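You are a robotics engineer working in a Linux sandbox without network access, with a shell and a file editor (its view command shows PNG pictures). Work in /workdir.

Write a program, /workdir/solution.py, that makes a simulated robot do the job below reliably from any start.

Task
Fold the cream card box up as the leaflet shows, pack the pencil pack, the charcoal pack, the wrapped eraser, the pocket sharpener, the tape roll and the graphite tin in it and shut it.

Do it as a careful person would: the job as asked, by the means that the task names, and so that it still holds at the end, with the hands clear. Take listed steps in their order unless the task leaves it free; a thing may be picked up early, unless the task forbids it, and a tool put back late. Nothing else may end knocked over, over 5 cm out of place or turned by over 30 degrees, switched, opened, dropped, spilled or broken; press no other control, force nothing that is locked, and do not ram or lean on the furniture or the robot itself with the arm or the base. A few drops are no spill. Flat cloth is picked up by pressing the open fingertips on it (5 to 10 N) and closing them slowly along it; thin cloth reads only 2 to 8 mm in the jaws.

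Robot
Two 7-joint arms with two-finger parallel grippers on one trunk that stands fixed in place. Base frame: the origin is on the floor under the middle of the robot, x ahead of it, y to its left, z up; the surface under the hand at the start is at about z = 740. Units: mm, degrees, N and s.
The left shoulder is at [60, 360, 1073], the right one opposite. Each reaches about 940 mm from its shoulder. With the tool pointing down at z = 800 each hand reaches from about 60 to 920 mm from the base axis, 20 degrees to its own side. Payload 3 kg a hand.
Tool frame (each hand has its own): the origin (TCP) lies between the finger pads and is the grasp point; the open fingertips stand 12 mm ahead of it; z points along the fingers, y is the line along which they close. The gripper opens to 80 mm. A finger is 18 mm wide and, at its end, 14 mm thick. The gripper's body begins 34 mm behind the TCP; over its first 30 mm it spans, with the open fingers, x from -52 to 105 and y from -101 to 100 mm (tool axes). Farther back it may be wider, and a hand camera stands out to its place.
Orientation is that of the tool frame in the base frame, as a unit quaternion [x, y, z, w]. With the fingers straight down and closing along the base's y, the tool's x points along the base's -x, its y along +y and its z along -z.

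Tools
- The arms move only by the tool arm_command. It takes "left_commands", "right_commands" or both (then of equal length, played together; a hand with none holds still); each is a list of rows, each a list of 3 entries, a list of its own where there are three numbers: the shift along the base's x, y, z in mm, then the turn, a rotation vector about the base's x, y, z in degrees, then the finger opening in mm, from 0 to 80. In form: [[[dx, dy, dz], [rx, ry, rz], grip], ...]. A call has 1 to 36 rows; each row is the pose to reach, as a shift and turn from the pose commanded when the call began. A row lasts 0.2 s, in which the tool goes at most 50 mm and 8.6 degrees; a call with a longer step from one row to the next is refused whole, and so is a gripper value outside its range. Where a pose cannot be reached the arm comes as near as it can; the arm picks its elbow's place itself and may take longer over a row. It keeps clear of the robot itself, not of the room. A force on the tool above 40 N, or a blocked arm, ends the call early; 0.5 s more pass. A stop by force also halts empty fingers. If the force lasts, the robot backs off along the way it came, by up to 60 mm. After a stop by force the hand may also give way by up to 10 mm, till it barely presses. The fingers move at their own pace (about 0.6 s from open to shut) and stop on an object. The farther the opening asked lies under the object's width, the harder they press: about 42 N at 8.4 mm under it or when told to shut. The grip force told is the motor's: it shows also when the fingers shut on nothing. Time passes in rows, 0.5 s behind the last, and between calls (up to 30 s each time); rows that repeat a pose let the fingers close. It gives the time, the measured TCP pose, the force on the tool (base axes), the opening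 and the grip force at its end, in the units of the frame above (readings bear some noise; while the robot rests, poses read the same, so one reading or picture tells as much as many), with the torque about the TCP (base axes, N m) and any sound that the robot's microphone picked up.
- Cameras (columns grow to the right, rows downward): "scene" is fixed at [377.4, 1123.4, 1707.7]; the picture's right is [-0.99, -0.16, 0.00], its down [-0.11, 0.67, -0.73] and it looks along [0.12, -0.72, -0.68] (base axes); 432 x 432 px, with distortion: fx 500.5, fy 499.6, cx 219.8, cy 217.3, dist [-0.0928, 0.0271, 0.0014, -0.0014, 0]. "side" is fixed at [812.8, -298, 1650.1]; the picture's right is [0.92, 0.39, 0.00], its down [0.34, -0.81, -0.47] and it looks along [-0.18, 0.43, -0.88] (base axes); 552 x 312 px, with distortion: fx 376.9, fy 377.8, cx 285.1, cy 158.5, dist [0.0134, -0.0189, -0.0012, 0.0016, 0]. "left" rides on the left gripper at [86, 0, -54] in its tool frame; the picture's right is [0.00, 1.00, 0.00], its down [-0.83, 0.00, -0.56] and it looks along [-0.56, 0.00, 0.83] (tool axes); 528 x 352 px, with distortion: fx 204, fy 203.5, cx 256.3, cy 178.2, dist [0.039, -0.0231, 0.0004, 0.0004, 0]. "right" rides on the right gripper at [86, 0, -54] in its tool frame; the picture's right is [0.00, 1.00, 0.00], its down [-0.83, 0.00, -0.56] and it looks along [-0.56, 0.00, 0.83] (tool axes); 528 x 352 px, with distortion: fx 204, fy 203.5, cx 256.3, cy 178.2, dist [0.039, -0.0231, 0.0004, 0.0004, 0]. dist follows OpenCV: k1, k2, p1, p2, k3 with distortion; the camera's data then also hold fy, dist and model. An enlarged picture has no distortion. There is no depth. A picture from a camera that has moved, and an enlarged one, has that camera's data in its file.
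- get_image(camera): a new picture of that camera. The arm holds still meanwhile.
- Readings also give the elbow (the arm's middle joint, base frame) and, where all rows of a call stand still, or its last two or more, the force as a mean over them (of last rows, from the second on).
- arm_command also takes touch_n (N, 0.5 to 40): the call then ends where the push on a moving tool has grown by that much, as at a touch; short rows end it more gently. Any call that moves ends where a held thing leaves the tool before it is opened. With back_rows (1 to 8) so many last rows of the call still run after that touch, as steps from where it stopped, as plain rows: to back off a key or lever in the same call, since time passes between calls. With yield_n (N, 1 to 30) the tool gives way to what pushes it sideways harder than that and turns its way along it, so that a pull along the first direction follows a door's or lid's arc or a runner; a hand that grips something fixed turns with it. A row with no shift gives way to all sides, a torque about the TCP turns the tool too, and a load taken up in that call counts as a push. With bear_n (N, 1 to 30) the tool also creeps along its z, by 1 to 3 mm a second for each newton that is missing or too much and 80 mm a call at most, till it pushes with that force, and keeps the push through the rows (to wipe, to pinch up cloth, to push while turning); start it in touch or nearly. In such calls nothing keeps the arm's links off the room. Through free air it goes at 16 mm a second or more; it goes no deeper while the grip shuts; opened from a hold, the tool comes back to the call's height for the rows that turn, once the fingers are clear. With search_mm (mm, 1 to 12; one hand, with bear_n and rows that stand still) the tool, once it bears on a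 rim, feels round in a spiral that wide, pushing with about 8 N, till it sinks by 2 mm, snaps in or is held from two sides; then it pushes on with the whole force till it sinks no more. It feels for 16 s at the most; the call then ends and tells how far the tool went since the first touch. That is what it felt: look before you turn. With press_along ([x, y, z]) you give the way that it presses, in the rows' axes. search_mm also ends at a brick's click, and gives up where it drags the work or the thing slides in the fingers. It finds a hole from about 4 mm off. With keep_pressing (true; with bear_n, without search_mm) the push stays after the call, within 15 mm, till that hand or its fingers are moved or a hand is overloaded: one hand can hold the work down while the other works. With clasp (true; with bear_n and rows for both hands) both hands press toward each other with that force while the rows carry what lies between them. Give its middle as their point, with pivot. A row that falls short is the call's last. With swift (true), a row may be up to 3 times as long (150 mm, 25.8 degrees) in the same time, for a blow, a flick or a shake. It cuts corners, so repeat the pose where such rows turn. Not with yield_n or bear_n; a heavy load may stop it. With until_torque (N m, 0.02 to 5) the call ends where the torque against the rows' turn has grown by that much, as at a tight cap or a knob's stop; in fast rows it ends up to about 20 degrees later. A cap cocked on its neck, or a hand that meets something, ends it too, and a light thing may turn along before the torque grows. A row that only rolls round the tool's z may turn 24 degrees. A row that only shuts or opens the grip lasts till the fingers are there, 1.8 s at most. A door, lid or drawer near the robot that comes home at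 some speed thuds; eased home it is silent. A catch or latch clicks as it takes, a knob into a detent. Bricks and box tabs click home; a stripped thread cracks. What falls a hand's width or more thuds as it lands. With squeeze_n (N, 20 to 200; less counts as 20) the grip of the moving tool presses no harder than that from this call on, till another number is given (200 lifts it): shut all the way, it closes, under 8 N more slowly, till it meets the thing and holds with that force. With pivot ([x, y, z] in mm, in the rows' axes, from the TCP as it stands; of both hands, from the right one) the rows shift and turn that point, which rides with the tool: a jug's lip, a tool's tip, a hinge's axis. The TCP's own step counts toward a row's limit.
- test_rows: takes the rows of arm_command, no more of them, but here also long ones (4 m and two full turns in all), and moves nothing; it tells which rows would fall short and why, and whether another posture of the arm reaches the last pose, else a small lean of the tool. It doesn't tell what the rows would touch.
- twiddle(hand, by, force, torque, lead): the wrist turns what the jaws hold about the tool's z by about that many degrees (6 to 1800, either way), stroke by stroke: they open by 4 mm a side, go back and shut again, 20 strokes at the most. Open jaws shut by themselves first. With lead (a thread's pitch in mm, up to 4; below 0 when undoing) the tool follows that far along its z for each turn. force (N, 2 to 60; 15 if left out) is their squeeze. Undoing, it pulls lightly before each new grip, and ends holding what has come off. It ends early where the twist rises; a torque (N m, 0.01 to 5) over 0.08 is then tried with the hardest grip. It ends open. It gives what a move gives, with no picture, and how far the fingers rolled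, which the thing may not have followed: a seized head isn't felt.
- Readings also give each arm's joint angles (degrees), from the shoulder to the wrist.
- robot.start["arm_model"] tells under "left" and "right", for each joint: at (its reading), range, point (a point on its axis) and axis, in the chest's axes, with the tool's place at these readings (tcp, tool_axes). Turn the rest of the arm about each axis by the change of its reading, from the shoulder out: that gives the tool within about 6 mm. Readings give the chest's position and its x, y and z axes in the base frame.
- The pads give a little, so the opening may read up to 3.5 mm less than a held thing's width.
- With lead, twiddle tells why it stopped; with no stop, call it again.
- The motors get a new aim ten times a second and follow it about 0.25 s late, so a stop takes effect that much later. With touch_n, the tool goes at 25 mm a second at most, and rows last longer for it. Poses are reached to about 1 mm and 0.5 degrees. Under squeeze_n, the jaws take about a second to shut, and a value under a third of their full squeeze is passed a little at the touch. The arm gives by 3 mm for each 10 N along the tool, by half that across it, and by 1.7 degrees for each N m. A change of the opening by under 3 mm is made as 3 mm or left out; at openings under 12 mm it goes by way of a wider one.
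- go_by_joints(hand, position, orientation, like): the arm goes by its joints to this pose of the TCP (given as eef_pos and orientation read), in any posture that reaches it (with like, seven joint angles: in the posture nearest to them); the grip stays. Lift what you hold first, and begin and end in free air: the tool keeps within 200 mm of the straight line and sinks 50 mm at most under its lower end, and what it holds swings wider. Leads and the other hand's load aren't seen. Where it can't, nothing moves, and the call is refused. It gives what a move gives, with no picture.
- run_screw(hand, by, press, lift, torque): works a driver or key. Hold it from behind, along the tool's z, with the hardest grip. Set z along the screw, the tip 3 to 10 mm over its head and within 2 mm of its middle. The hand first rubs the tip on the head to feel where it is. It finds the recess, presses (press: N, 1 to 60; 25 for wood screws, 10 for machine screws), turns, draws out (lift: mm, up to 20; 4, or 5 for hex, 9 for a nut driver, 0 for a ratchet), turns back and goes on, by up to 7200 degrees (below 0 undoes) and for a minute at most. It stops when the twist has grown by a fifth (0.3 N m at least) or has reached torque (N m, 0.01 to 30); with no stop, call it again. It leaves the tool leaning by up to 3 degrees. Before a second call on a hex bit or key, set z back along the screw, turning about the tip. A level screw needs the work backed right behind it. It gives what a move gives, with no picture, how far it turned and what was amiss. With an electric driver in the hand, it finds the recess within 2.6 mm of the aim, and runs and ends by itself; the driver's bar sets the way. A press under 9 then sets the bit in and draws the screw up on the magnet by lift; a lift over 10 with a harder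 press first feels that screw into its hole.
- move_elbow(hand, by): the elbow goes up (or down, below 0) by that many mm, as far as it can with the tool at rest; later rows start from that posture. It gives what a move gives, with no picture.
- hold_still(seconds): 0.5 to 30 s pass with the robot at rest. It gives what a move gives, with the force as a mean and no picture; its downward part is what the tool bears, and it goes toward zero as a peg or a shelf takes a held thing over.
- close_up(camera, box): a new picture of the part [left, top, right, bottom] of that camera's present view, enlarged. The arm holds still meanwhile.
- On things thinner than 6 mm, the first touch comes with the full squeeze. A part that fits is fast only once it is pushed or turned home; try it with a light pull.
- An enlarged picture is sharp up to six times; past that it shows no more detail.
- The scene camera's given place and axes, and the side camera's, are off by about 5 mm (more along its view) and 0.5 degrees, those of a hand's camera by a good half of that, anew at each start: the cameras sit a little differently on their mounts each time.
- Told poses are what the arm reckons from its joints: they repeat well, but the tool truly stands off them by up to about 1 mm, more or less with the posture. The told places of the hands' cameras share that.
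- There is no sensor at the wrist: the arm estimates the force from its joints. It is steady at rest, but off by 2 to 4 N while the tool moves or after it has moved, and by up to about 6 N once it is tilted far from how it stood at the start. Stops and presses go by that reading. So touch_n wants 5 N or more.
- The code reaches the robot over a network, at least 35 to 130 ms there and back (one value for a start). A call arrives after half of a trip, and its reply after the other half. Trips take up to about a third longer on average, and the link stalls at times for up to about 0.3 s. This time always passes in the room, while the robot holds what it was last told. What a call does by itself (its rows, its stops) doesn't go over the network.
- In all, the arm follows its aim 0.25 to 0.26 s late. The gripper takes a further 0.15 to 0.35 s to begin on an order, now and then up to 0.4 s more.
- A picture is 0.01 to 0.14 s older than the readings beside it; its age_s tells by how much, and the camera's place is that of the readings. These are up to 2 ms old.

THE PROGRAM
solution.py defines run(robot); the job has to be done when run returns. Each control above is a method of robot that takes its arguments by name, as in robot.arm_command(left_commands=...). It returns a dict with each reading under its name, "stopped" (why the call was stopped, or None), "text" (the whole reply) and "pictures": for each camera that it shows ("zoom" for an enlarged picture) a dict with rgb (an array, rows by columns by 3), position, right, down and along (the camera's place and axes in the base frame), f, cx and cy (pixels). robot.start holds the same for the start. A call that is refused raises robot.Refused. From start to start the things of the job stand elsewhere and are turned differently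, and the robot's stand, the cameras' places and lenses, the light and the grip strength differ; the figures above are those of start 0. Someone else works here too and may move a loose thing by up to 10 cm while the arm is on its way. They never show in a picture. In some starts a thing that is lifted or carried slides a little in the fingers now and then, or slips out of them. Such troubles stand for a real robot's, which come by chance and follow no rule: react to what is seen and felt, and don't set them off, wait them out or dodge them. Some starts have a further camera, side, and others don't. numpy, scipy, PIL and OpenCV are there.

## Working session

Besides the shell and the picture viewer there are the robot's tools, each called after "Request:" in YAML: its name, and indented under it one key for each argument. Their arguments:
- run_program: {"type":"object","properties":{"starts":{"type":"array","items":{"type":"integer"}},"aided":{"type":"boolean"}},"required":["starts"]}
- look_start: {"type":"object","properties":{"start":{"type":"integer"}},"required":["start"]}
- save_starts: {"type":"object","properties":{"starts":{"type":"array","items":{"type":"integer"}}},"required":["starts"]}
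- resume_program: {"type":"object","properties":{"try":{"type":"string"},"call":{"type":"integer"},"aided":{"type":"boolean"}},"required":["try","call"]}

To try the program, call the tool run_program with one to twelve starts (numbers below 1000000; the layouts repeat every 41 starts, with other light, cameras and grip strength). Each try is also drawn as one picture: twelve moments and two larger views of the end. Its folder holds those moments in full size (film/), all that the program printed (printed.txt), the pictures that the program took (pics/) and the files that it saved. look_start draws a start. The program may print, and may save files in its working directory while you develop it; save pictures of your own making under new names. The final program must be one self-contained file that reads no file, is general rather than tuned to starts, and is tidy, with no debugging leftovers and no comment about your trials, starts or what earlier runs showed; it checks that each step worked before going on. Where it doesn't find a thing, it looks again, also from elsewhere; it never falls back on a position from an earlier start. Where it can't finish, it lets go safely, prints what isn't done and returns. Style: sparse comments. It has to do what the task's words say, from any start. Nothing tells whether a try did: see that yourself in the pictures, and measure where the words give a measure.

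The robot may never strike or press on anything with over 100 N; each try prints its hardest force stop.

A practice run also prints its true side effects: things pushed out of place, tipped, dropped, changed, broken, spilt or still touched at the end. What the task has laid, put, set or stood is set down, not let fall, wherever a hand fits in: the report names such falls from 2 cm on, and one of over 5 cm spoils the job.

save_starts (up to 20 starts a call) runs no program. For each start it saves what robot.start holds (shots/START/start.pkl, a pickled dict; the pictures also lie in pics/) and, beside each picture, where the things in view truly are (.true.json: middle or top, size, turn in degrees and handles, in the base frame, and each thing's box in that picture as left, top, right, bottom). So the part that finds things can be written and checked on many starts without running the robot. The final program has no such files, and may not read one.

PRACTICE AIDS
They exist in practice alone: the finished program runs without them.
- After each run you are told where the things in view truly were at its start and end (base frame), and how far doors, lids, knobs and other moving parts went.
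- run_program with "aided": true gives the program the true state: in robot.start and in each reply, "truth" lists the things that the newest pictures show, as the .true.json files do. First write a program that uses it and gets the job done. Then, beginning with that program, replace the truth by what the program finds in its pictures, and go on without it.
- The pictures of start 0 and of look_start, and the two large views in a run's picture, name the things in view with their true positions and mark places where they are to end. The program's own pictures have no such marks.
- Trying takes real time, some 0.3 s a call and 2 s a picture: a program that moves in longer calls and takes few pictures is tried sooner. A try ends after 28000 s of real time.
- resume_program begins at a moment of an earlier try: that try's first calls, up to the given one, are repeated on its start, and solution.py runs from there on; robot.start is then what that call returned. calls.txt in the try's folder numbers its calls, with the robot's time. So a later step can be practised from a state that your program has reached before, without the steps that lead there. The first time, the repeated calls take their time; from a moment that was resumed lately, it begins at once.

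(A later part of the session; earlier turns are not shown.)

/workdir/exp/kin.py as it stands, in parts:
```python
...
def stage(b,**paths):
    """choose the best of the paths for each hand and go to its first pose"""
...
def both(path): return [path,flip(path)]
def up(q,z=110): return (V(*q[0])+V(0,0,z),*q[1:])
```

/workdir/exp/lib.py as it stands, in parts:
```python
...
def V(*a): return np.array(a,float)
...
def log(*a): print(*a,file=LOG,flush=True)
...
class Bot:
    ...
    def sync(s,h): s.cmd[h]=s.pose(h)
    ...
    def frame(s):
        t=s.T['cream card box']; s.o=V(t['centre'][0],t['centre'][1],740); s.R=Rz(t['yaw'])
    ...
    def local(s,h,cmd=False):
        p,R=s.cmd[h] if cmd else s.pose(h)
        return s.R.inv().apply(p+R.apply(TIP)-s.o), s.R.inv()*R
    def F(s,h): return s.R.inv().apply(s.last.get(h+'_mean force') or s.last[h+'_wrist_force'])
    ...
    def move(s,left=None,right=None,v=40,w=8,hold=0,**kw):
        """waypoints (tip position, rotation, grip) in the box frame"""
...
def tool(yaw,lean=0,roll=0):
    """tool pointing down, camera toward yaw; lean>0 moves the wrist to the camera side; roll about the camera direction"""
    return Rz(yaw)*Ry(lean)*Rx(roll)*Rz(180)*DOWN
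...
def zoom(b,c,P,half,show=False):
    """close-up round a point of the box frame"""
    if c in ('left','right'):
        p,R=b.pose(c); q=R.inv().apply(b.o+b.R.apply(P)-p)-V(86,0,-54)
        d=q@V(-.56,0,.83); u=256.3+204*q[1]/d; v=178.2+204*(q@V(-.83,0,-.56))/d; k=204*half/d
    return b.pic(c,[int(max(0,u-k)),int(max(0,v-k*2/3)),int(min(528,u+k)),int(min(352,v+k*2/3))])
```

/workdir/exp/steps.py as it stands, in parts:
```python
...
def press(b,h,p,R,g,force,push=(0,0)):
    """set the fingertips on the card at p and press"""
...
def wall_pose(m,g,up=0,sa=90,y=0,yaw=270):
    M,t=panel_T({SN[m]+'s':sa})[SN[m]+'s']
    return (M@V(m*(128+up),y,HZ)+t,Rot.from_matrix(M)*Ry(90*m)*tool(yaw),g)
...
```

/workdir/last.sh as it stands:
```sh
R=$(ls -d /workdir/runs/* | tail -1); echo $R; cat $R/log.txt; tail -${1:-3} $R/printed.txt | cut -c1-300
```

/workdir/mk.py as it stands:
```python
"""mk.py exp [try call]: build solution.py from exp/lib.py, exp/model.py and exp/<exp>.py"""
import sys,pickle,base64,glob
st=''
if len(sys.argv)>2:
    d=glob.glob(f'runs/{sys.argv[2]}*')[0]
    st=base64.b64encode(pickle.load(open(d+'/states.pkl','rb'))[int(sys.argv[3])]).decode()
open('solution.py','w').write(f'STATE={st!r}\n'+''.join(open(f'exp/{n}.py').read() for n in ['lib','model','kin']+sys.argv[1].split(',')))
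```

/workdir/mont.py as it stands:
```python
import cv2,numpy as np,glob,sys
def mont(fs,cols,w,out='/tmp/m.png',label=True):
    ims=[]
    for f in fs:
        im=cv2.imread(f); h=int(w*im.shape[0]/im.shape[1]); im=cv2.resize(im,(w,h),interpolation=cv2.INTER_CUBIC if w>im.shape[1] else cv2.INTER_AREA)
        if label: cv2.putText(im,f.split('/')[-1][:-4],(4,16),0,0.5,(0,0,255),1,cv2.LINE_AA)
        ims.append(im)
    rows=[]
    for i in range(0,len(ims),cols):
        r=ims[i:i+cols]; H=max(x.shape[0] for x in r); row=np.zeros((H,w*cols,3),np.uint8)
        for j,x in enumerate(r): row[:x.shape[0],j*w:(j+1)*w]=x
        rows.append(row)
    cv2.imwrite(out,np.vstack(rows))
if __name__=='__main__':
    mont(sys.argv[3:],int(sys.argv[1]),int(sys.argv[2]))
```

Request:
resume_program:
  try: "040_start2"
  call: 138
  aided: true

```text
start 2: the program ran to its end; ended at 326 s after 18 calls; force stops 1, the hardest at 45 N; side effects: none; picture: runs/044_start2/film.png
truly, at the start (base frame, mm): cream card box middle [540.0, 159.0, 741.0], turned -94.0 degrees; pencil pack middle [459.0, -186.0, 753.0], turned 105.0 degrees; cream card box inside top [542.0, 159.0, 743.0], turned -94.0 degrees; charcoal pack middle [521.0, -179.0, 753.0], turned 105.0 degrees; wrapped eraser middle [590.0, -200.0, 753.0], turned 105.0 degrees; pocket sharpener middle [565.0, -108.0, 755.0], turned 105.0 degrees; tape roll middle [652.0, -184.0, 754.0], turned 105.0 degrees; graphite tin middle [627.0, -91.0, 754.0], turned 105.0 degrees; cream card box back wall middle [640.0, 152.0, 741.0], turned to -0.0 degrees (shut 90.0, open 0.0); goods tray middle [551.0, -161.0, 746.0], turned 105.0 degrees; cream card box lid middle [735.0, 147.0, 741.0],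 turned to 0.0 degrees (shut 90.0, open 0.0); cream card box left back ear middle [647.0, 277.0, 741.0], turned to 0.0 degrees (shut 90.0, open 0.0); cream card box right back ear middle [632.0, 28.0, 741.0], turned to 0.0 degrees (shut 90.0, open 0.0); cream card box left side middle [548.0, 284.0, 741.0], turned to 0.0 degrees (shut 90.0, open 0.0); cream card box right side middle [532.0, 34.0, 741.0], turned to 0.0 degrees (shut 90.0, open 0.0); cream card box left lid wing middle [745.0, 261.0, 741.0], turned to 0.0 degrees (shut 90.0, open 0.0)
truly, at the end (base frame, mm): cream card box middle [561.0, 240.0, 742.0], turned -16.0 degrees; pencil pack middle [459.0, -186.0, 753.0], turned 105.0 degrees; cream card box inside top [561.0, 242.0, 743.0], turned -16.0 degrees; charcoal pack middle [521.0, -179.0, 753.0], turned 105.0 degrees; wrapped eraser middle [590.0, -200.0, 753.0], turned 105.0 degrees; pocket sharpener middle [565.0, -108.0, 755.0], turned 105.0 degrees; tape roll middle [652.0, -184.0, 754.0], turned 105.0 degrees; graphite tin middle [627.0, -91.0, 754.0], turned 105.0 degrees; cream card box wall top middle [541.0, 169.0, 790.0], turned to 70.0 degrees (shut 90.0, open 0.0); cream card box inner wall middle [542.0, 173.0, 768.0], turned to 107.5 degrees (shut 90.0, open 0.0); cream card box front wall middle [540.0, 166.0, 765.0], turned to 89.7 degrees (shut 90.0, open 0.0); cream card box left back ear middle [509.0, 333.0, 765.0], turned to 86.2 degrees (shut 90.0, open 0.0); cream card box back wall middle [588.0, 336.0, 742.0], turned to -0.0 degrees (shut 90.0, open 0.0); cream card box left side middle [463.0, 268.0, 765.0], turned to 90.1 degrees (shut 90.0, open 0.0); cream card box right back ear middle [654.0, 292.0, 765.0],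 turned to 86.0 degrees (shut 90.0, open 0.0); cream card box right side middle [659.0, 212.0, 765.0], turned to 90.1 degrees (shut 90.0, open 0.0)
truly, parts that move: cream card box back wall turns from 90 (shut) to 0 (open) degrees: -0 at the start, -0 to -0 on the way, -0 at the end; cream card box lid turns from 90 (shut) to 0 (open) degrees: 0 at the start, 0 to 0 on the way, 0 at the end; cream card box left back ear turns from 90 (shut) to 0 (open) degrees: 0 at the start, 0 to 86.2 on the way, 86.2 at the end; cream card box right back ear turns from 90 (shut) to 0 (open) degrees: 0 at the start, 0 to 86 on the way, 86 at the end; cream card box left side turns from 90 (shut) to 0 (open) degrees: 0 at the start, 0 to 90.1 on the way, 90.1 at the end; cream card box right side turns from 90 (shut) to 0 (open) degrees: 0 at the start, 0 to 90.1 on the way, 90.1 at the end; cream card box left lid wing turns from 90 (shut) to 0 (open) degrees: 0 at the start, 0 to 0 on the way, 0 at the end; cream card box inner wall turns from 90 (shut) to 0 (open) degrees: 80 at the start, 80 to 109.9 on the way, 107.5 at the end
```

```bash
cd /workdir; sh last.sh
```

```text
/workdir/runs/044_start2
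138 0          L[-32.7  85.    4.5][-1.   3.3 28.3] R[ 27.8 -72.4  16.3][-1.1  0.6 -1.3] box[1.7 1.5 2. ]-0/0 iw=109.9 fw=90.0 wt=70.2 LB=86.2 RF=89.6 Rs=90.1 Ls=90.1
       9.2 26.4
139 held       L[-32.1  85.    3.1][-4.7 -1.5 22.9] R[ 27.6 -72.7  16.3][ 2.9  2.4 -2.6] box[1.7 1.5 1. ]-0/0 iw=109.8 fw=90.0 wt=70.3 LB=86.2 RF=89.6 Rs=90.1 Ls=90.1
       9.2 43.3
140 sq20       L[-32.   84.9   3.1][-4.6 -1.5 22.8] R[ 27.6 -72.8  16.3][ 3.5  2.1 -2.4] box[1.7 1.5 1. ]-0/0 iw=109.6 fw=90.0 wt=70.5 LB=86.2 RF=89.6 Rs=90.1 Ls=90.1
       9.2 22.3
141 pre        L[-31.4  83.8   3.1][-4.9 -4.3 22.8] R[ 26.6 -74.6  16.4][ 3.7 10.1 -3.6] box[ 1.2 -0.7  1. ]-1/0 iw=109.6 fw=89.9 wt=70.5 LB=86.2 RF=89.6 Rs=90.1 Ls=90.1
       9.2 21.8
142 13         L[-31.4  84.    3.1][-4.6 -4.  22.4] R[ 26.2 -74.4  16.4][ 2.6  1.  -1.2] box[ 1.2 -0.7  1. ]-1/0 iw=108.4 fw=89.7 wt=69.7 LB=86.2 RF=89.6 Rs=90.1 Ls=90.1
       13.3 0.0
143 -4         L[-31.4  84.    3.1][-4.5 -3.9 22.4] R[ 27.1 -75.9  16.5][ 1.2  3.6 -0.7] box[ 1.2 -0.7  1. ]-1/0 fw=89.8 iw=108.4 wt=69.7 LB=86.2 RF=89.6 Rs=90.1 Ls=90.1
       13.6 1.3
144 -3         L[-31.3  84.    3.1][-4.5 -3.8 22.4] R[ 27.2 -75.9  16.5][ 1.2  3.8 -0.3] box[ 1.2 -0.7  1. ]-1/0 fw=89.8 iw=108.4 wt=69.7 LB=86.2 RF=89.6 Rs=90.1 Ls=90.1
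       13.6 1.6
145 -2         L[-31.3  84.    3.1][-4.3 -3.9 22.3] R[ 27.3 -74.3  16.2][ 1.3  1.2 -1. ] box[ 1.2 -0.7  1. ]-1/0 iw=108.4 fw=89.8 wt=69.7 LB=86.2 RF=89.6 Rs=90.1 Ls=90.1
       13.3 0.1
146 -1         L[-31.4  84.1   3.1][-4.3 -3.8 22.3] R[ 27.9 -73.5  16.7][ 1.1  1.2 -1.2] box[ 1.2 -0.7  1. ]-1/0 iw=108.3 fw=89.8 wt=69.7 LB=86.2 RF=89.6 Rs=90.1 Ls=90.1
       13.3 0.0
147 0          L[-31.4  84.1   3.1][-4.3 -3.7 22.2] R[ 27.7 -72.5  16.9][ 1.4  0.5 -1.2] box[ 1.2 -0.7  1. ]-1/0 iw=108.3 fw=89.8 wt=69.7 LB=86.2 RF=89.6 Rs=90.1 Ls=90.1
       13.3 0.1
148 open       L[-31.3  84.1   3.1][-4.2 -3.7 22.2] R[ 27.8 -72.1  16.5][ 0.9  1.1 -1.3] box[ 1.2 -0.7  1. ]-1/0 iw=108.2 fw=89.7 wt=69.7 LB=86.2 RF=89.6 Rs=90.1 Ls=90.1
       30.3 0.0
150 above      L[-31.3  84.2   3.1][-5.4 -3.5 22.7] R[  0.7 -70.9  60.6][4.4 1.  1.7] box[ 1.2 -0.7  1. ]-1/0 wt=69.8 LB=86.2 iw=108.0 fw=89.7 RF=89.6 Ls=90.1 RB=86.0
       6.5 0.1
151 z50        L[-31.3  84.2   3.1][-5.6 -3.5 22.6] R[  1.1 -70.7  51.5][ 5.5 -0.6  5.2] box[ 1.2 -0.7  1. ]-1/0 wt=69.8 iw=107.9 fw=89.7 LB=86.2 RF=89.6 Ls=90.1 RB=86.0
       0.0 4.0
152 z46        L[-31.3  84.3   3.1][-5.4 -3.3 22.3] R[  1.2 -70.5  51. ][ 5.1 -2.7 10.4] box[ 1.2 -0.7  1. ]-1/0 wt=69.8 iw=107.8 fw=89.7 LB=86.2 RF=89.6 Ls=90.1 RB=86.0
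       0.0 3.8
153 z42        L[-31.3  84.3   3.2][-4.9 -3.  21.8] R[  1.1 -70.2  50.7][ 2.1 -5.5 17.8] box[ 1.2 -0.7  1. ]-1/0 wt=69.8 iw=107.8 fw=89.8 LB=86.2 RF=89.6 Ls=90.1 RB=86.0
       0.0 4.0
154 z38        L[-31.3  84.4   3.2][-4.8 -2.7 21.3] R[  1.  -69.7  50.6][ 0.5 -8.1 24.8] box[ 1.2 -0.7  1. ]-1/0 wt=69.0 iw=108.5 fw=90.5 LB=86.2 RF=89.9 Ls=90.1 RB=86.0
       0.0 3.9
155 off        L[-31.3  84.3   3.1][-4.2 -3.2 22.4] R[ -0.1 -71.1 120.8][ 1.5  1.4 -0.7] box[ 1.2 -0.7  1. ]-1/0 LB=86.2 wt=69.9 iw=107.6 Ls=90.1 fw=89.7 RB=86.0
       0.0 3.8
156 off        L[-35.7  85.5 118.2][-4.7  0.3 -4.2] R[  2.1 -70.8 122.4][5.1 0.1 3.6] box[1.  0.3 2. ]-1/0 wt=70.0 iw=107.5 fw=89.7 LB=86.2 RF=89.6 Ls=90.1 RB=86.0
       0.0 4.1
```

```bash
cd /workdir
python3 mont.py 3 560 runs/006_start2/pics/0{06,07,09,10}_zoom.png runs/006_start2/pics/005_right.png runs/007_start2/pics/005_zoom.png
```

```text
(no output)
```

View /tmp/m.png

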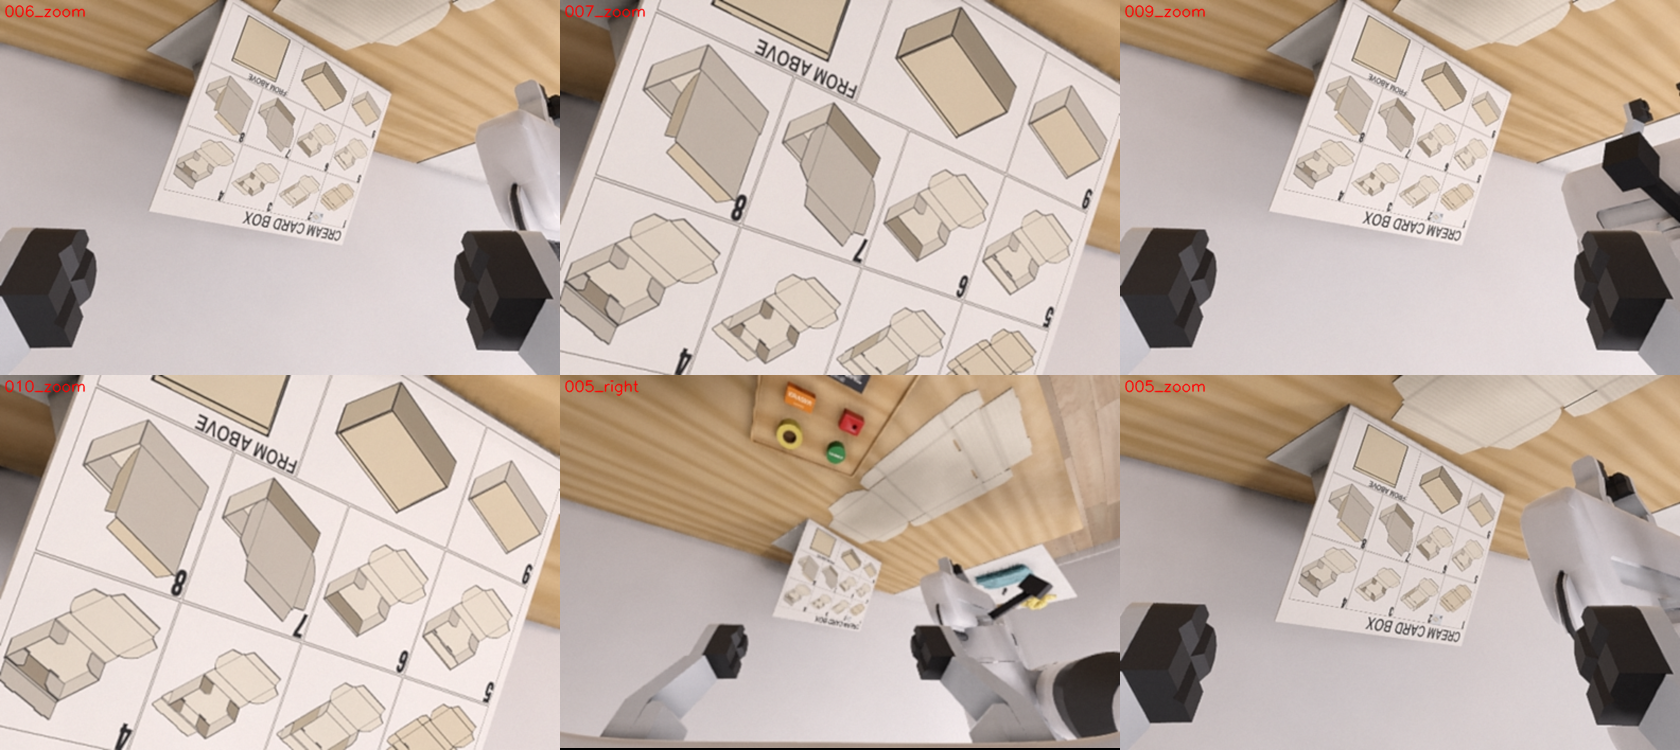

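```bash
cd /workdir; grep -E " (table|pre|lifted) " runs/038_start2/log.txt runs/03[0-2]_start2/log.txt runs/034_start2/log.txt | cut -c1-190; grep -il "click" runs/*/replies.txt; grep -h -o '"text": "[^"]*"' runs/040_start2/replies.txt | tail -2 | cut -c1-1500
```

```text
runs/038_start2/log.txt:115 table      L[-33.3  85.3   4.2][-1.6  4.8 27.6] R[  -0.4 -138.4    1.3][ 0.1 -0.5  2.4] box[0. 0. 1.]-0/0 fw=0.6 LB=86.2 LF=85.6 RF=87.1 RB=86.0
runs/038_start2/log.txt:116 pre        L[-33.3  85.2   4.3][-1.4  5.1 27.4] R[  -0.1 -135.4    1. ][ -0.3 -10.2   5.2] box[0. 0. 1.]-0/0 wt=0.3 fw=0.3 LB=86.2 LF=85.6 RF=87.1 RB=86.0
runs/038_start2/log.txt:118 lifted     L[-33.3  85.5   4.2][-1.5  5.1 27.7] R[ -0.3 -83.8  82.9][ 1.7 -4.   0.4] box[0. 0. 1.]-0/0 iw=8.8 LB=86.2 wt=13.0 fw=50.6 LF=86.7 RF=87.1 RB=86.0
runs/030_start2/log.txt:124 table      L[-33.8  84.6   3.5][-2.4  3.6 28.2] R[  -0.3 -138.7    1.5][ 0.5 -0.1  1.1] box[0. 0. 1.]-0/0 LB=81.4 LF=81.2 RF=81.3 Ls=71.9
runs/030_start2/log.txt:125 pre        L[-33.8  84.7   3.5][-2.1  3.8 27.9] R[   0.6 -135.4    0.9][-0.5 -8.9  1.6] box[0. 0. 1.]-0/0 LB=81.4 RF=81.3 LF=81.2 Ls=71.9
runs/030_start2/log.txt:126 pre        L[-33.7  84.9   3.5][-2.   4.2 27.8] R[   1.  -135.1    0.9][ -0.  -12.1   2.3] box[0. 0. 1.]-0/0 LB=81.4 RF=81.3 LF=81.2 Ls=71.9
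runs/030_start2/log.txt:127 lifted     L[-33.8  85.2   3.6][-2.6  3.8 28.6] R[  -0.1 -111.1   56.6][ 0.4  0.1 -0.6] box[1.  0.3 1. ]-0/0 LB=81.4 fw=0.9 LF=81.2 RF=81.3 Ls=71.9
runs/030_start2/log.txt:130 table      L[-33.5  84.9   3.6][-2.2  3.5 28.5] R[  -0.1 -138.4    1.5][0.1 0.9 0.6] box[1.  0.3 1. ]-0/0 fw=0.9 LB=81.4 LF=81.2 RF=81.3 Ls=71.9
runs/030_start2/log.txt:131 pre        L[-33.5  85.    3.7][-2.   3.8 28.2] R[   0.4 -135.     1.1][ -1.7 -12.4   1.8] box[1.  0.3 1. ]-0/0 wt=0.4 fw=0.4 LB=81.4 LF=81.2 RF=81.3 Ls=71.9
runs/030_start2/log.txt:132 lifted     L[-33.4  85.3   3.7][-1.9  4.2 28.3] R[   0.8 -113.9   57.6][-0.3 -7.5  1. ] box[1.  0.3 1. ]-0/0 iw=13.8 wt=15.2 LB=81.4 fw=22.5 LF=81.2 RF=81.3 Ls=71
runs/031_start2/log.txt:124 table      L[-34.1  84.7   3.7][-2.4  3.6 28.2] R[  -0.5 -137.6    1.7][ 0.6 -0.3  0.1] box[0. 0. 1.]-0/0 LB=81.4 LF=81.2 RF=81.3 Ls=71.9
runs/031_start2/log.txt:125 pre        L[-34.1  84.8   3.7][-2.1  4.1 27.8] R[   0.7 -135.3    1.1][ -0.5 -12.7   3.1] box[0. 0. 1.]-0/0 LB=81.4 RF=81.3 LF=81.2 Ls=71.9
runs/031_start2/log.txt:134 table      L[-33.7  84.9   3.6][-2.3  3.5 28.6] R[  -0.2 -137.8    1.4][ 1.  -0.4  0.5] box[1.  0.3 1. ]-0/0 wt=-0.2 fw=0.7 LB=81.4 LF=81.2 RF=81.3 Ls=71.9
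runs/031_start2/log.txt:135 pre        L[-33.7  85.    3.7][-1.9  3.8 28.1] R[   0.7 -135.2    1. ][ -0.6 -14.    2.7] box[1.  0.3 1. ]-0/0 wt=0.3 fw=0.3 LB=81.4 LF=81.2 RF=81.3 Ls=71.9
runs/034_start2/log.txt:  8 table      L[-111.7   -0.1    2.2][-3.4 -0.1  5. ] R[55.4  0.7  3.4][ 6.  -2.2 28.1] box[-0.1  1.   1. ]0/0 
runs/034_start2/log.txt:  9 pre        L[-108.6    0.     2.1][-13.2  -0.4   5.5] R[55.4  0.9  3.4][ 6.8 -2.5 28.3] box[-0.1  1.   1. ]0/0 
runs/034_start2/log.txt: 10 pre        L[-108.6    0.     2.1][-13.2  -0.5   5.4] R[55.4  0.9  3.4][ 6.8 -2.4 28.3] box[-0.1  1.   1. ]0/0 
runs/034_start2/log.txt: 11 pre        L[-108.5    0.1    2.1][-16.8  -0.3   5.7] R[55.4  0.9  3.4][ 7.  -2.4 28.5] box[-0.1  1.   1. ]0/0 
runs/034_start2/log.txt: 12 lifted     L[-95.5   0.6  34.5][-15.4  -0.6   9.6] R[55.6  1.   3.4][ 7.1 -2.4 28.3] box[-0.1  1.   1. ]0/0 Ls=44.4
runs/034_start2/log.txt: 33 table      L[-55.3   0.8   4.3][-5.3 -1.4 29.7] R[112.4  -0.6   1.5][2.8 1.2 3. ] box[1.  0.1 1. ]0/0 Ls=93.0 LB=-36.0 LF=-34.3
runs/034_start2/log.txt: 34 pre        L[-55.3   0.8   4.3][-5.6 -1.1 29.3] R[108.9  -0.2   1. ][14.4 -1.2  5.6] box[1.  0.1 1. ]0/0 Ls=93.0 LB=-36.0 LF=-34.3
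runs/034_start2/log.txt: 35 lifted     L[-55.6   0.9   4.3][-6.1 -0.9 29.1] R[95.6  0.7 33.3][14.3 -1.6  6.2] box[0. 0. 1.]0/0 Rs=43.6 Ls=93.0 LB=-36.0 LF=-34.3
"text": "time_s: 297.1\nleft_eef_pos: [550.2, 330.4, 756.5]\nleft_orientation: [0.136, 0.991, 0.009, 0.006]\nleft_wrist_force: [0.2, -0.5, 1.0]\nleft_mean force: [-0.09, 3.4, 28.3]\nleft_torque: [0.16, -0.01, 0.09]\nleft_grip_width: 79.6\nleft_grasp_force: 0.1\nleft_joint angles: [-8.0, 28.8, 8.6, 136.2, -19.7, 15.1, 3.0]\nleft_elbow: [283.0, 378.9, 1310.0]\nright_eef_pos: [568.3, 163.0, 768.4]\nright_orientation: [0.992, -0.129, 0.001, -0.002]\nright_wrist_force: [2.1, 0.2, -1.5]\nright_mean force: [-0.95, 0.84, -1.32]\nright_torque: [-0.22, -0.02, -0.24]\nright_grip_width: 9.2\nright_grasp_force: 26.6\nright_joint angles: [36.1, 56.6, 12.7, 78.1, -14.6, 46.6, -111.8]\nright_elbow: [297.9, -164.0, 1180.0]\nright joints allow a turn about the tool's z of: [150.0, -110.0]\nchest position: [-0.1, -0.3, 1073.0]\nchest axes: [[1.0, 0.0, 0.0001], [0.0, 1.0, 0.0003], [-0.0001, -0.0003, 1.0]]\nstops so far: 1, the hardest at 45 N\nstopped in row 4 (left hand): the force on the tool passed its limit at 45 N (the readings are from after the stop); the commanded pose is now the measured one"
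"text": "taken"
```

```bash
cd /workdir; cat > exp/e7.py <<'EOF'
def run(robot):
    b=Bot(robot); b.frame(); b.sync('left'); b.sync('right'); b.strict=False
    p=b.local('left')[0]; b.move(left=(p+V(0,0,100),None,80)); b.move(left=((0,250,220),))
    L=[((56,-130,62),tool(0),80),((56,-177,12),tool(0),80)]
    stage(b,right=[[up(L[0])]+L])
    b.move(right=((0,-177,20),tool(0),80),hold=1); zoom(b,'right',V(56,-176,2.6),30)
    b.move(right=((0,-177,90),),hold=1); b.move(right=((-30,-70,70),),hold=1); zoom(b,'right',V(56,-70,2.6),30);  zoom(b,'right',V(56,-126,2.6),30)
EOF
python3 mk.py steps,e7 037 91
```

```text
(no output)
```

Request:
resume_program:
  try: "037_start2"
  call: 91
  aided: true

```text
start 2: the program ran to its end; ended at 214 s after 10 calls; force stops 0; side effects: none; picture: runs/045_start2/film.png
truly, at the start (base frame, mm): cream card box middle [540.0, 159.0, 741.0], turned -94.0 degrees; pencil pack middle [459.0, -186.0, 753.0], turned 105.0 degrees; cream card box inside top [542.0, 159.0, 743.0], turned -94.0 degrees; charcoal pack middle [521.0, -179.0, 753.0], turned 105.0 degrees; wrapped eraser middle [590.0, -200.0, 753.0], turned 105.0 degrees; pocket sharpener middle [565.0, -108.0, 755.0], turned 105.0 degrees; tape roll middle [652.0, -184.0, 754.0], turned 105.0 degrees; graphite tin middle [627.0, -91.0, 754.0], turned 105.0 degrees; cream card box back wall middle [640.0, 152.0, 741.0], turned to -0.0 degrees (shut 90.0, open 0.0); goods tray middle [551.0, -161.0, 746.0], turned 105.0 degrees; cream card box lid middle [735.0, 147.0, 741.0], turned to 0.0 degrees (shut 90.0, open 0.0); cream card box left back ear middle [647.0, 277.0, 741.0], turned to 0.0 degrees (shut 90.0, open 0.0); cream card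 box right back ear middle [632.0, 28.0, 741.0], turned to 0.0 degrees (shut 90.0, open 0.0); cream card box left side middle [548.0, 284.0, 741.0], turned to 0.0 degrees (shut 90.0, open 0.0); cream card box right side middle [532.0, 34.0, 741.0], turned to 0.0 degrees (shut 90.0, open 0.0); cream card box left lid wing middle [745.0, 261.0, 741.0], turned to 0.0 degrees (shut 90.0, open 0.0)
truly, at the end (base frame, mm): cream card box middle [560.0, 241.0, 742.0], turned -15.0 degrees; pencil pack middle [459.0, -186.0, 753.0], turned 105.0 degrees; cream card box inside top [560.0, 242.0, 743.0], turned -15.0 degrees; charcoal pack middle [521.0, -179.0, 753.0], turned 105.0 degrees; wrapped eraser middle [590.0, -200.0, 753.0], turned 105.0 degrees; pocket sharpener middle [565.0, -108.0, 755.0], turned 105.0 degrees; tape roll middle [652.0, -184.0, 754.0], turned 105.0 degrees; graphite tin middle [627.0, -91.0, 754.0], turned 105.0 degrees; cream card box left front ear middle [471.0, 186.0, 765.0], turned to 85.6 degrees (shut 90.0, open 0.0); cream card box front wall middle [534.0, 144.0, 742.0], turned to 0.0 degrees (shut 90.0, open 0.0); cream card box wall top middle [528.0, 118.0, 742.0], turned to 0.0 degrees (shut 90.0, open 0.0); cream card box left side middle [462.0, 266.0, 765.0], turned to 89.9 degrees (shut 90.0, open 0.0); cream card box inner wall middle [521.0, 92.0, 742.0], turned to -0.0 degrees (shut 90.0, open 0.0); cream card box right side middle [658.0, 215.0, 765.0], turned to 90.3 degrees (shut 90.0, open 0.0); cream card box right front ear middle [649.0, 117.0, 765.0], turned to -34.7 degrees (shut 90.0, open 0.0); cream card box left back ear middle [506.0, 332.0, 765.0], turned to 86.3 degrees (shut 90.0, open 0.0)
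truly, parts that move: cream card box back wall turns from 90 (shut) to 0 (open) degrees: -0 at the start, -0 to -0 on the way, -0 at the end; cream card box lid turns from 90 (shut) to 0 (open) degrees: 0 at the start, 0 to 0 on the way, 0 at the end; cream card box left back ear turns from 90 (shut) to 0 (open) degrees: 0 at the start, 0 to 86.3 on the way, 86.3 at the end; cream card box right back ear turns from 90 (shut) to 0 (open) degrees: 0 at the start, 0 to 86 on the way, 86 at the end; cream card box left side turns from 90 (shut) to 0 (open) degrees: 0 at the start, 0 to 89.9 on the way, 89.9 at the end; cream card box right side turns from 90 (shut) to 0 (open) degrees: 0 at the start, 0 to 90.3 on the way, 90.3 at the end; cream card box left lid wing turns from 90 (shut) to 0 (open) degrees: 0 at the start, 0 to 0.2 on the way, 0.2 at the end; cream card box left front ear turns from 90 (shut) to 0 (open) degrees: 85.6 at the start, 85.6 to 85.6 on the way, 85.6 at the end
```

```bash
cd /workdir; sh last.sh; python3 mont.py 3 560 runs/045_start2/pics/*zoom.png
```

```text
/workdir/runs/045_start2
     stage room 99 36 gap 152 None 0 [ 27.  15. -41. 119.  13.  50.  54.] [  29.   35.   15.   91.  -11.   55. -117.]
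```

View /tmp/m.png

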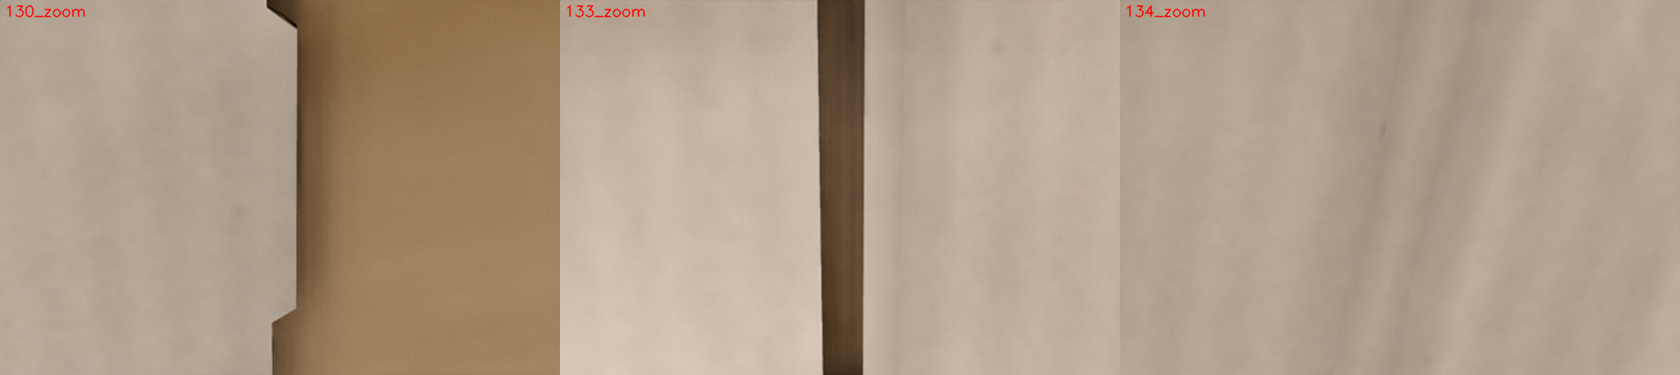

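```bash
cd /workdir; cat > exp/e7.py <<'EOF'
def run(robot):
    b=Bot(robot); b.frame(); b.sync('left'); b.sync('right'); b.strict=False
    def S(t): b.st(t); log('      ',b.last['right_grip_width'],b.last['right_grasp_force'])
    H=((-20,150,0.3),tool(180),80)
    stage(b,left=both([up(H),H]),right=[[((20,-73,130),tool(0),30),((20,-73,10),tool(0),30)]])
    press(b,'left',H[0],b.local('left',True)[1],80,30)
    b.move(right=((20,-73,10),tool(0),30),v=20,hold=1); S('astride')
    for y in (-82,-84,-85,-86,-87,-88,-89,-90,-88,-86,-84,-80):
        b.move(right=((20,y,10),),v=1,hold=2); b.st(f'{y}')
    b.move(right=((20,-74,10),),v=3); b.move(right=((20,-74,100),),left=(V(*H[0])+V(0,0,100),),v=20); S('up')
    b.move(left=((0,260,200),))
    k=stage(b,right=both([wall_pose(1,40,100),wall_pose(1,40)]))['right']; y=270+180*k
    b.move(right=wall_pose(1,40,yaw=y),v=20); b.move(right=wall_pose(1,0,yaw=y),hold=4); S('pinch')
    b.move(right=wall_pose(1,0,25,yaw=y),v=5,hold=6); S('lifted')
    b.move(right=wall_pose(1,0,0,yaw=y),v=5,hold=3); S('down')
EOF
python3 mk.py steps,e7 041 144
```

```text
(no output)
```

Request:
resume_program:
  try: "041_start2"
  call: 144
  aided: true

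```text
start 2: the program crashed; ended at 337 s after 23 calls; force stops 0; side effects: none; picture: runs/046_start2/film.png
truly, at the start (base frame, mm): cream card box middle [540.0, 159.0, 741.0], turned -94.0 degrees; pencil pack middle [459.0, -186.0, 753.0], turned 105.0 degrees; cream card box inside top [542.0, 159.0, 743.0], turned -94.0 degrees; charcoal pack middle [521.0, -179.0, 753.0], turned 105.0 degrees; wrapped eraser middle [590.0, -200.0, 753.0], turned 105.0 degrees; pocket sharpener middle [565.0, -108.0, 755.0], turned 105.0 degrees; tape roll middle [652.0, -184.0, 754.0], turned 105.0 degrees; graphite tin middle [627.0, -91.0, 754.0], turned 105.0 degrees; cream card box back wall middle [640.0, 152.0, 741.0], turned to -0.0 degrees (shut 90.0, open 0.0); goods tray middle [551.0, -161.0, 746.0], turned 105.0 degrees; cream card box lid middle [735.0, 147.0, 741.0], turned to 0.0 degrees (shut 90.0, open 0.0); cream card box left back ear middle [647.0, 277.0, 741.0], turned to 0.0 degrees (shut 90.0, open 0.0); cream card box right back ear middle [632.0, 28.0, 741.0], turned to 0.0 degrees (shut 90.0, open 0.0); cream card box left side middle [548.0, 284.0, 741.0], turned to 0.0 degrees (shut 90.0, open 0.0); cream card box right side middle [532.0, 34.0, 741.0], turned to 0.0 degrees (shut 90.0, open 0.0); cream card box left lid wing middle [745.0, 261.0, 741.0], turned to 0.0 degrees (shut 90.0, open 0.0)
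truly, at the end (base frame, mm): cream card box middle [560.0, 240.0, 742.0], turned -15.0 degrees; pencil pack middle [459.0, -186.0, 753.0], turned 105.0 degrees; cream card box inside top [560.0, 241.0, 743.0], turned -15.0 degrees; charcoal pack middle [521.0, -179.0, 753.0], turned 105.0 degrees; wrapped eraser middle [590.0, -200.0, 753.0], turned 105.0 degrees; pocket sharpener middle [565.0, -108.0, 755.0], turned 105.0 degrees; tape roll middle [652.0, -184.0, 754.0], turned 105.0 degrees; graphite tin middle [627.0, -91.0, 754.0], turned 105.0 degrees; cream card box wall top middle [540.0, 169.0, 790.0], turned to 69.9 degrees (shut 90.0, open 0.0); cream card box inner wall middle [541.0, 173.0, 768.0], turned to 107.8 degrees (shut 90.0, open 0.0); cream card box front wall middle [539.0, 166.0, 765.0], turned to 89.7 degrees (shut 90.0, open 0.0); cream card box left front ear middle [470.0, 188.0, 765.0], turned to 89.6 degrees (shut 90.0, open 0.0); cream card box right side middle [657.0, 213.0, 765.0], turned to 90.1 degrees (shut 90.0, open 0.0); cream card box left side middle [462.0, 266.0, 765.0], turned to 90.1 degrees (shut 90.0, open 0.0); cream card box right back ear middle [652.0, 292.0, 765.0], turned to 86.0 degrees (shut 90.0, open 0.0); cream card box left back ear middle [507.0, 332.0, 765.0], turned to 86.2 degrees (shut 90.0, open 0.0)
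truly, parts that move: cream card box back wall turns from 90 (shut) to 0 (open) degrees: -0 at the start, -0 to 0.7 on the way, -0 at the end; cream card box lid turns from 90 (shut) to 0 (open) degrees: 0 at the start, 0 to 0 on the way, 0 at the end; cream card box left back ear turns from 90 (shut) to 0 (open) degrees: 0 at the start, 0 to 86.2 on the way, 86.2 at the end; cream card box right back ear turns from 90 (shut) to 0 (open) degrees: 0 at the start, 0 to 86 on the way, 86 at the end; cream card box left side turns from 90 (shut) to 0 (open) degrees: 0 at the start, 0 to 90.1 on the way, 90.1 at the end; cream card box right side turns from 90 (shut) to 0 (open) degrees: 0 at the start, 0 to 90.1 on the way, 90.1 at the end; cream card box left lid wing turns from 90 (shut) to 0 (open) degrees: 0 at the start, 0 to 0.2 on the way, 0.2 at the end; cream card box wall top turns from 90 (shut) to 0 (open) degrees: 69.8 at the start, 69.7 to 70 on the way, 69.9 at the end
Traceback (most recent call last):
  File "solution.py", line 379, in run
    k=stage(b,right=both([wall_pose(1,40,100),wall_pose(1,40)]))['right']; y=270+180*k
      ~~~~~^^^^^^^^^^^^^^^^^^^^^^^^^^^^^^^^^^^^^^^^^^^^^^^^^^^^^
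  File "solution.py", line 233, in stage
    l,r=max(((l,r) for l in C['left'] for r in C['right']),key=lambda x:sc(*x))
        ~~~^^^^^^^^^^^^^^^^^^^^^^^^^^^^^^^^^^^^^^^^^^^^^^^^^^^^^^^^^^^^^^^^^^^^
ValueError: max() iterable argument is empty
```

```bash
cd /workdir; sh last.sh
```

```text
/workdir/runs/046_start2
     stage room 26 42 gap 74 0 0 [-50.  23.  45. 132. -28.  35.   1.] [  35.   45.   15.   82.  -13.   55. -112.]
151 press      L[-20.9 150.2   2.9][-2.4  0.7 30. ] R[ 19.3 -73.7 130.7][-0.  2. -1.] box[0. 0. 2.]-0/0 LB=86.2 wt=69.9 Lw=0.2 iw=107.9 fw=89.7 RB=86.0
152 astride    L[-20.9 150.2   2.9][-0.3 -0.7 29.3] R[ 19.3 -73.1  10.2][0.9 0.4 1. ] box[0. 0. 2.]-0/0 fw=89.7 iw=107.7 wt=69.9 LF=89.6 LB=86.2 Lw=0.2
       29.6 0.0
153 -82        L[-20.9 150.2   2.9][-0.4 -0.6 29.4] R[ 18.7 -81.9  10.6][1.7 0.  1.3] box[0. 0. 2.]-0/0 fw=89.7 iw=107.3 wt=70.0 LF=89.6 LB=86.2 Lw=0.2
154 -84        L[-20.9 150.2   2.9][-0.6 -0.7 29.6] R[ 19.1 -82.7  10.8][2.7 4.4 0.7] box[0. 0. 2.]-0/0 fw=89.7 iw=107.3 wt=69.9 LF=89.6 LB=86.2 Lw=0.2
155 -85        L[-20.9 150.2   2.9][-0.6 -0.8 29.6] R[ 19.1 -82.9  10.8][2.  6.3 0.5] box[0. 0. 2.]-0/0 fw=89.7 iw=107.3 wt=69.9 LF=89.6 LB=86.2 Lw=0.2
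156 -86        L[-20.8 150.    2.9][-0.7 -1.1 29.7] R[ 18.8 -83.3  11.1][ 3.1  8.3 -0.1] box[-1.  -0.3  2. ]-0/0 fw=89.7 iw=107.4 wt=69.9 bw=0.2 LF=89.6 LB=86.2 Lw=0.2
157 -87        L[-20.8 149.8   2.9][-0.6 -1.6 29.8] R[ 18.2 -83.4  11.6][ 2.3 10.1 -0.5] box[-0.7 -1.2  2. ]-0/0 fw=89.7 iw=107.5 wt=69.9 bw=0.4 LF=89.6 LB=86.2 Lw=0.2
158 -88        L[-20.9 149.7   2.9][-0.7 -1.9 29.9] R[ 18.  -83.7  11.8][ 1.2 11.2 -1.1] box[-0.7 -1.2  2. ]-0/1 fw=89.7 iw=107.7 wt=69.9 bw=0.5 LF=89.6 LB=86.2 Lw=0.2
159 -89        L[-20.7 149.1   2.8][-0.9 -2.4 30.1] R[ 17.8 -84.7  11.7][ 1.4 11.8 -1. ] box[-0.7 -1.2  2. ]-0/0 fw=89.7 iw=107.8 wt=69.8 bw=0.4 LF=89.6 LB=86.2 Lw=0.2
160 -90        L[-20.7 148.6   2.9][-1.3 -3.4 29.8] R[ 17.3 -85.6  12.5][ 0.5 13.2 -1.9] box[-1.4 -2.4  3. ]-1/1 fw=89.8 iw=108.2 wt=69.8 bw=0.7 LF=89.6 LB=86.2 Lw=0.2
161 -88        L[-20.7 148.6   2.9][-1.2 -3.2 29.6] R[ 17.1 -85.2  11.3][-0.   7.9 -0.5] box[-1.4 -2.4  2. ]-1/0 fw=89.8 iw=108.3 wt=69.7 bw=0.3 LF=89.6 LB=86.2 Lw=0.2
162 -86        L[-20.7 148.6   2.9][-1.1 -3.2 29.5] R[ 17.2 -85.   11.1][-0.3  4.2 -0.2] box[-1.4 -2.4  2. ]-0/0 fw=89.8 iw=108.4 wt=69.7 bw=0.2 LF=89.6 LB=86.2 Lw=0.2
163 -84        L[-20.7 148.6   2.9][-1.1 -3.  29.4] R[ 18.8 -84.8  10.6][0.7 1.2 0.2] box[-1.4 -2.4  1. ]-0/0 fw=89.8 iw=108.4 wt=69.7 LB=86.2 LF=89.6 Lw=0.2
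164 -80        L[-20.7 148.6   2.9][-1.1 -3.  29.5] R[ 19.  -80.7  10.7][ 1.5 -0.7  0.5] box[-1.4 -2.4  2. ]-0/0 fw=89.7 iw=108.0 wt=69.9 LB=86.2 LF=89.6 Lw=0.2
166 up         L[-21.5 150.1  99.8][ 0.6 -0.6  0.2] R[ 19.6 -74.3  99.9][ 1.   1.1 -1. ] box[-1.7 -1.5  2. ]-0/0 wt=69.9 iw=107.8 fw=89.7 LB=86.2 LF=89.6 Rs=90.1
       29.6 0.0
    l,r=max(((l,r) for l in C['left'] for r in C['right']),key=lambda x:sc(*x))
        ~~~^^^^^^^^^^^^^^^^^^^^^^^^^^^^^^^^^^^^^^^^^^^^^^^^^^^^^^^^^^^^^^^^^^^^
ValueError: max() iterable argument is empty
```

```bash
cd /workdir; cat > exp/e7.py <<'EOF'
def run(robot):
    b=Bot(robot); b.sync('left'); b.sync('right'); b.strict=False
    def S(t): b.st(t); log('      ',b.last['right_grip_width'],b.last['right_grasp_force'])
    b.move(left=((-34,85,10),),v=4); b.move(left=((-34,200,100),))
    p=b.local('right')[0]
    b.move(right=(p,None,0),hold=6,squeeze_n=20); S('sq20')
    for d in (3,6,9,12,15,17):
        b.move(right=(p-V(0,0,d),),v=2,hold=3); S(f'{d}')
        if b.F('right')[2]>31: break
    b.move(right=(p-V(0,0,3),),v=3,hold=1); S('back')
    b.move(right=(None,None,30),hold=3); S('open')
    b.move(right=((28,-73,70),),v=15); S('up')
EOF
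python3 mk.py steps,e7 040 138
```

```text
(no output)
```

Request:
resume_program:
  try: "040_start2"
  call: 138
  aided: true

```text
start 2: the program ran to its end; ended at 316 s after 12 calls; force stops 1, the hardest at 45 N; side effects: none; picture: runs/047_start2/film.png
truly, at the start (base frame, mm): cream card box middle [540.0, 159.0, 741.0], turned -94.0 degrees; pencil pack middle [459.0, -186.0, 753.0], turned 105.0 degrees; cream card box inside top [542.0, 159.0, 743.0], turned -94.0 degrees; charcoal pack middle [521.0, -179.0, 753.0], turned 105.0 degrees; wrapped eraser middle [590.0, -200.0, 753.0], turned 105.0 degrees; pocket sharpener middle [565.0, -108.0, 755.0], turned 105.0 degrees; tape roll middle [652.0, -184.0, 754.0], turned 105.0 degrees; graphite tin middle [627.0, -91.0, 754.0], turned 105.0 degrees; cream card box back wall middle [640.0, 152.0, 741.0], turned to -0.0 degrees (shut 90.0, open 0.0); goods tray middle [551.0, -161.0, 746.0], turned 105.0 degrees; cream card box lid middle [735.0, 147.0, 741.0], turned to 0.0 degrees (shut 90.0, open 0.0); cream card box left back ear middle [647.0, 277.0, 741.0], turned to 0.0 degrees (shut 90.0, open 0.0); cream card box right back ear middle [632.0, 28.0, 741.0], turned to 0.0 degrees (shut 90.0, open 0.0); cream card box left side middle [548.0, 284.0, 741.0], turned to 0.0 degrees (shut 90.0, open 0.0); cream card box right side middle [532.0, 34.0, 741.0], turned to 0.0 degrees (shut 90.0, open 0.0); cream card box left lid wing middle [745.0, 261.0, 741.0], turned to 0.0 degrees (shut 90.0, open 0.0)
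truly, at the end (base frame, mm): cream card box middle [561.0, 241.0, 742.0], turned -15.0 degrees; pencil pack middle [459.0, -186.0, 753.0], turned 105.0 degrees; cream card box inside top [562.0, 242.0, 743.0], turned -15.0 degrees; charcoal pack middle [521.0, -179.0, 753.0], turned 105.0 degrees; wrapped eraser middle [590.0, -200.0, 753.0], turned 105.0 degrees; pocket sharpener middle [565.0, -108.0, 755.0], turned 105.0 degrees; tape roll middle [652.0, -184.0, 754.0], turned 105.0 degrees; graphite tin middle [627.0, -91.0, 754.0], turned 105.0 degrees; cream card box wall top middle [542.0, 170.0, 789.0], turned to 80.5 degrees (shut 90.0, open 0.0); cream card box inner wall middle [543.0, 174.0, 767.0], turned to 98.5 degrees (shut 90.0, open 0.0); cream card box front wall middle [541.0, 167.0, 765.0], turned to 89.5 degrees (shut 90.0, open 0.0); cream card box right front ear middle [612.0, 151.0, 765.0], turned to 89.6 degrees (shut 90.0, open 0.0); cream card box lid middle [612.0, 429.0, 742.0], turned to 0.0 degrees (shut 90.0, open 0.0); cream card box right side middle [659.0, 214.0, 765.0], turned to 90.1 degrees (shut 90.0, open 0.0); cream card box left lid wing middle [502.0, 462.0, 742.0], turned to 0.2 degrees (shut 90.0, open 0.0); cream card box lid flap middle [636.0, 517.0, 742.0], turned to 0.0 degrees (shut 90.0, open 0.0)
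truly, parts that move: cream card box back wall turns from 90 (shut) to 0 (open) degrees: -0 at the start, -0 to -0 on the way, -0 at the end; cream card box lid turns from 90 (shut) to 0 (open) degrees: 0 at the start, 0 to 0 on the way, 0 at the end; cream card box left back ear turns from 90 (shut) to 0 (open) degrees: 0 at the start, 0 to 86.2 on the way, 86.2 at the end; cream card box right back ear turns from 90 (shut) to 0 (open) degrees: 0 at the start, 0 to 86 on the way, 86 at the end; cream card box left side turns from 90 (shut) to 0 (open) degrees: 0 at the start, 0 to 90.1 on the way, 90.1 at the end; cream card box right side turns from 90 (shut) to 0 (open) degrees: 0 at the start, 0 to 90.1 on the way, 90.1 at the end; cream card box left lid wing turns from 90 (shut) to 0 (open) degrees: 0 at the start, 0 to 0.2 on the way, 0.2 at the end; cream card box inner wall turns from 90 (shut) to 0 (open) degrees: 80 at the start, 80 to 109.9 on the way, 98.5 at the end
```

```bash
cd /workdir; sh last.sh
```

```text
/workdir/runs/047_start2
141 sq20       L[-34.1 200.5  99.6][ 0.4 -1.9  0.8] R[ 27.7 -72.7  16.3][ 0.9  0.1 -1.4] box[1.7 1.5 2. ]-0/0 iw=109.6 fw=90.0 wt=70.4 RF=89.6 Rs=90.1 Lw=0.2
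       9.2 21.8
142 3          L[-34.2 200.4  99.7][ 0.4 -1.9  0.8] R[ 27.9 -72.3  16.3][-0.2 -1.5  3.8] box[1.7 1.5 2. ]-0/0 iw=109.6 fw=90.0 wt=70.5 RF=89.6 Rs=90.1 Lw=0.2
       9.2 21.9
143 6          L[-34.3 200.4  99.7][ 0.4 -1.9  0.8] R[ 28.3 -71.5  16.2][ 0.2 -1.5  8.2] box[2.6 1.7 2. ]-0/0 iw=109.5 fw=90.0 wt=70.6 RF=89.6 Rs=90.1 Lw=0.2
       9.2 21.9
144 9          L[-34.4 200.2  99.9][ 0.4 -1.9  0.8] R[ 28.4 -71.3  16.2][-2.  -5.7 14.2] box[2.4 2.7 2. ]-0/0 iw=109.2 fw=90.0 wt=70.9 RF=89.6 Rs=90.1 Lw=0.2
       9.2 22.1
145 12         L[-34.4 200.2  99.9][ 0.3 -1.9  0.9] R[ 28.8 -70.8  15.8][-1.4 -5.3 17.9] box[2.4 2.7 2. ]-0/0 iw=104.7 fw=89.9 wt=75.6 RF=89.6 Rs=90.1 Lw=0.2
       9.5 22.7
   >> heard: click, click
146 15         L[-34.5 200.2 100. ][ 0.4 -1.9  0.8] R[ 28.8 -70.8  15.3][-2.7 -7.5 22.4] box[2.4 2.7 2. ]-0/0 iw=100.1 fw=90.4 wt=80.4 RF=89.8 Rs=90.1 Lw=0.2
       9.5 22.7
147 17         L[-34.5 200.2 100. ][ 0.3 -2.   0.7] R[ 29.  -70.   12.8][-2.  -5.4 21.7] box[2.1 3.7 2. ]-0/0 iw=99.8 fw=89.9 wt=80.7 RF=89.6 Rs=90.1 Lw=0.2
       9.5 22.9
148 back       L[-34.1 200.4  99.6][ 0.2 -2.   0.8] R[ 27.7 -72.6  12.6][ 0.7  1.  -0.8] box[0.7 1.2 2. ]-0/0 fw=89.6 iw=99.6 wt=80.9 RF=89.6 Rs=90.1 Lw=0.2
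       9.5 22.6
149 open       L[-34.1 200.5  99.6][ 0.2 -2.   0.7] R[ 27.7 -72.6  12.5][ 0.7  1.  -1. ] box[0.7 1.2 2. ]-0/0 fw=89.5 iw=98.5 wt=80.5 RF=89.6 Rs=90.1 Lw=0.2
       30.3 0.0
150 up         L[-34.1 200.5  99.5][ 0.2 -1.9  0.7] R[ 28.  -72.9  69.1][ 1.  -0.  -0.7] box[0.7 1.2 2. ]-0/0 wt=80.5 iw=98.5 fw=89.5 RF=89.6 Rs=90.1 Lw=0.2
       30.3 0.0
```

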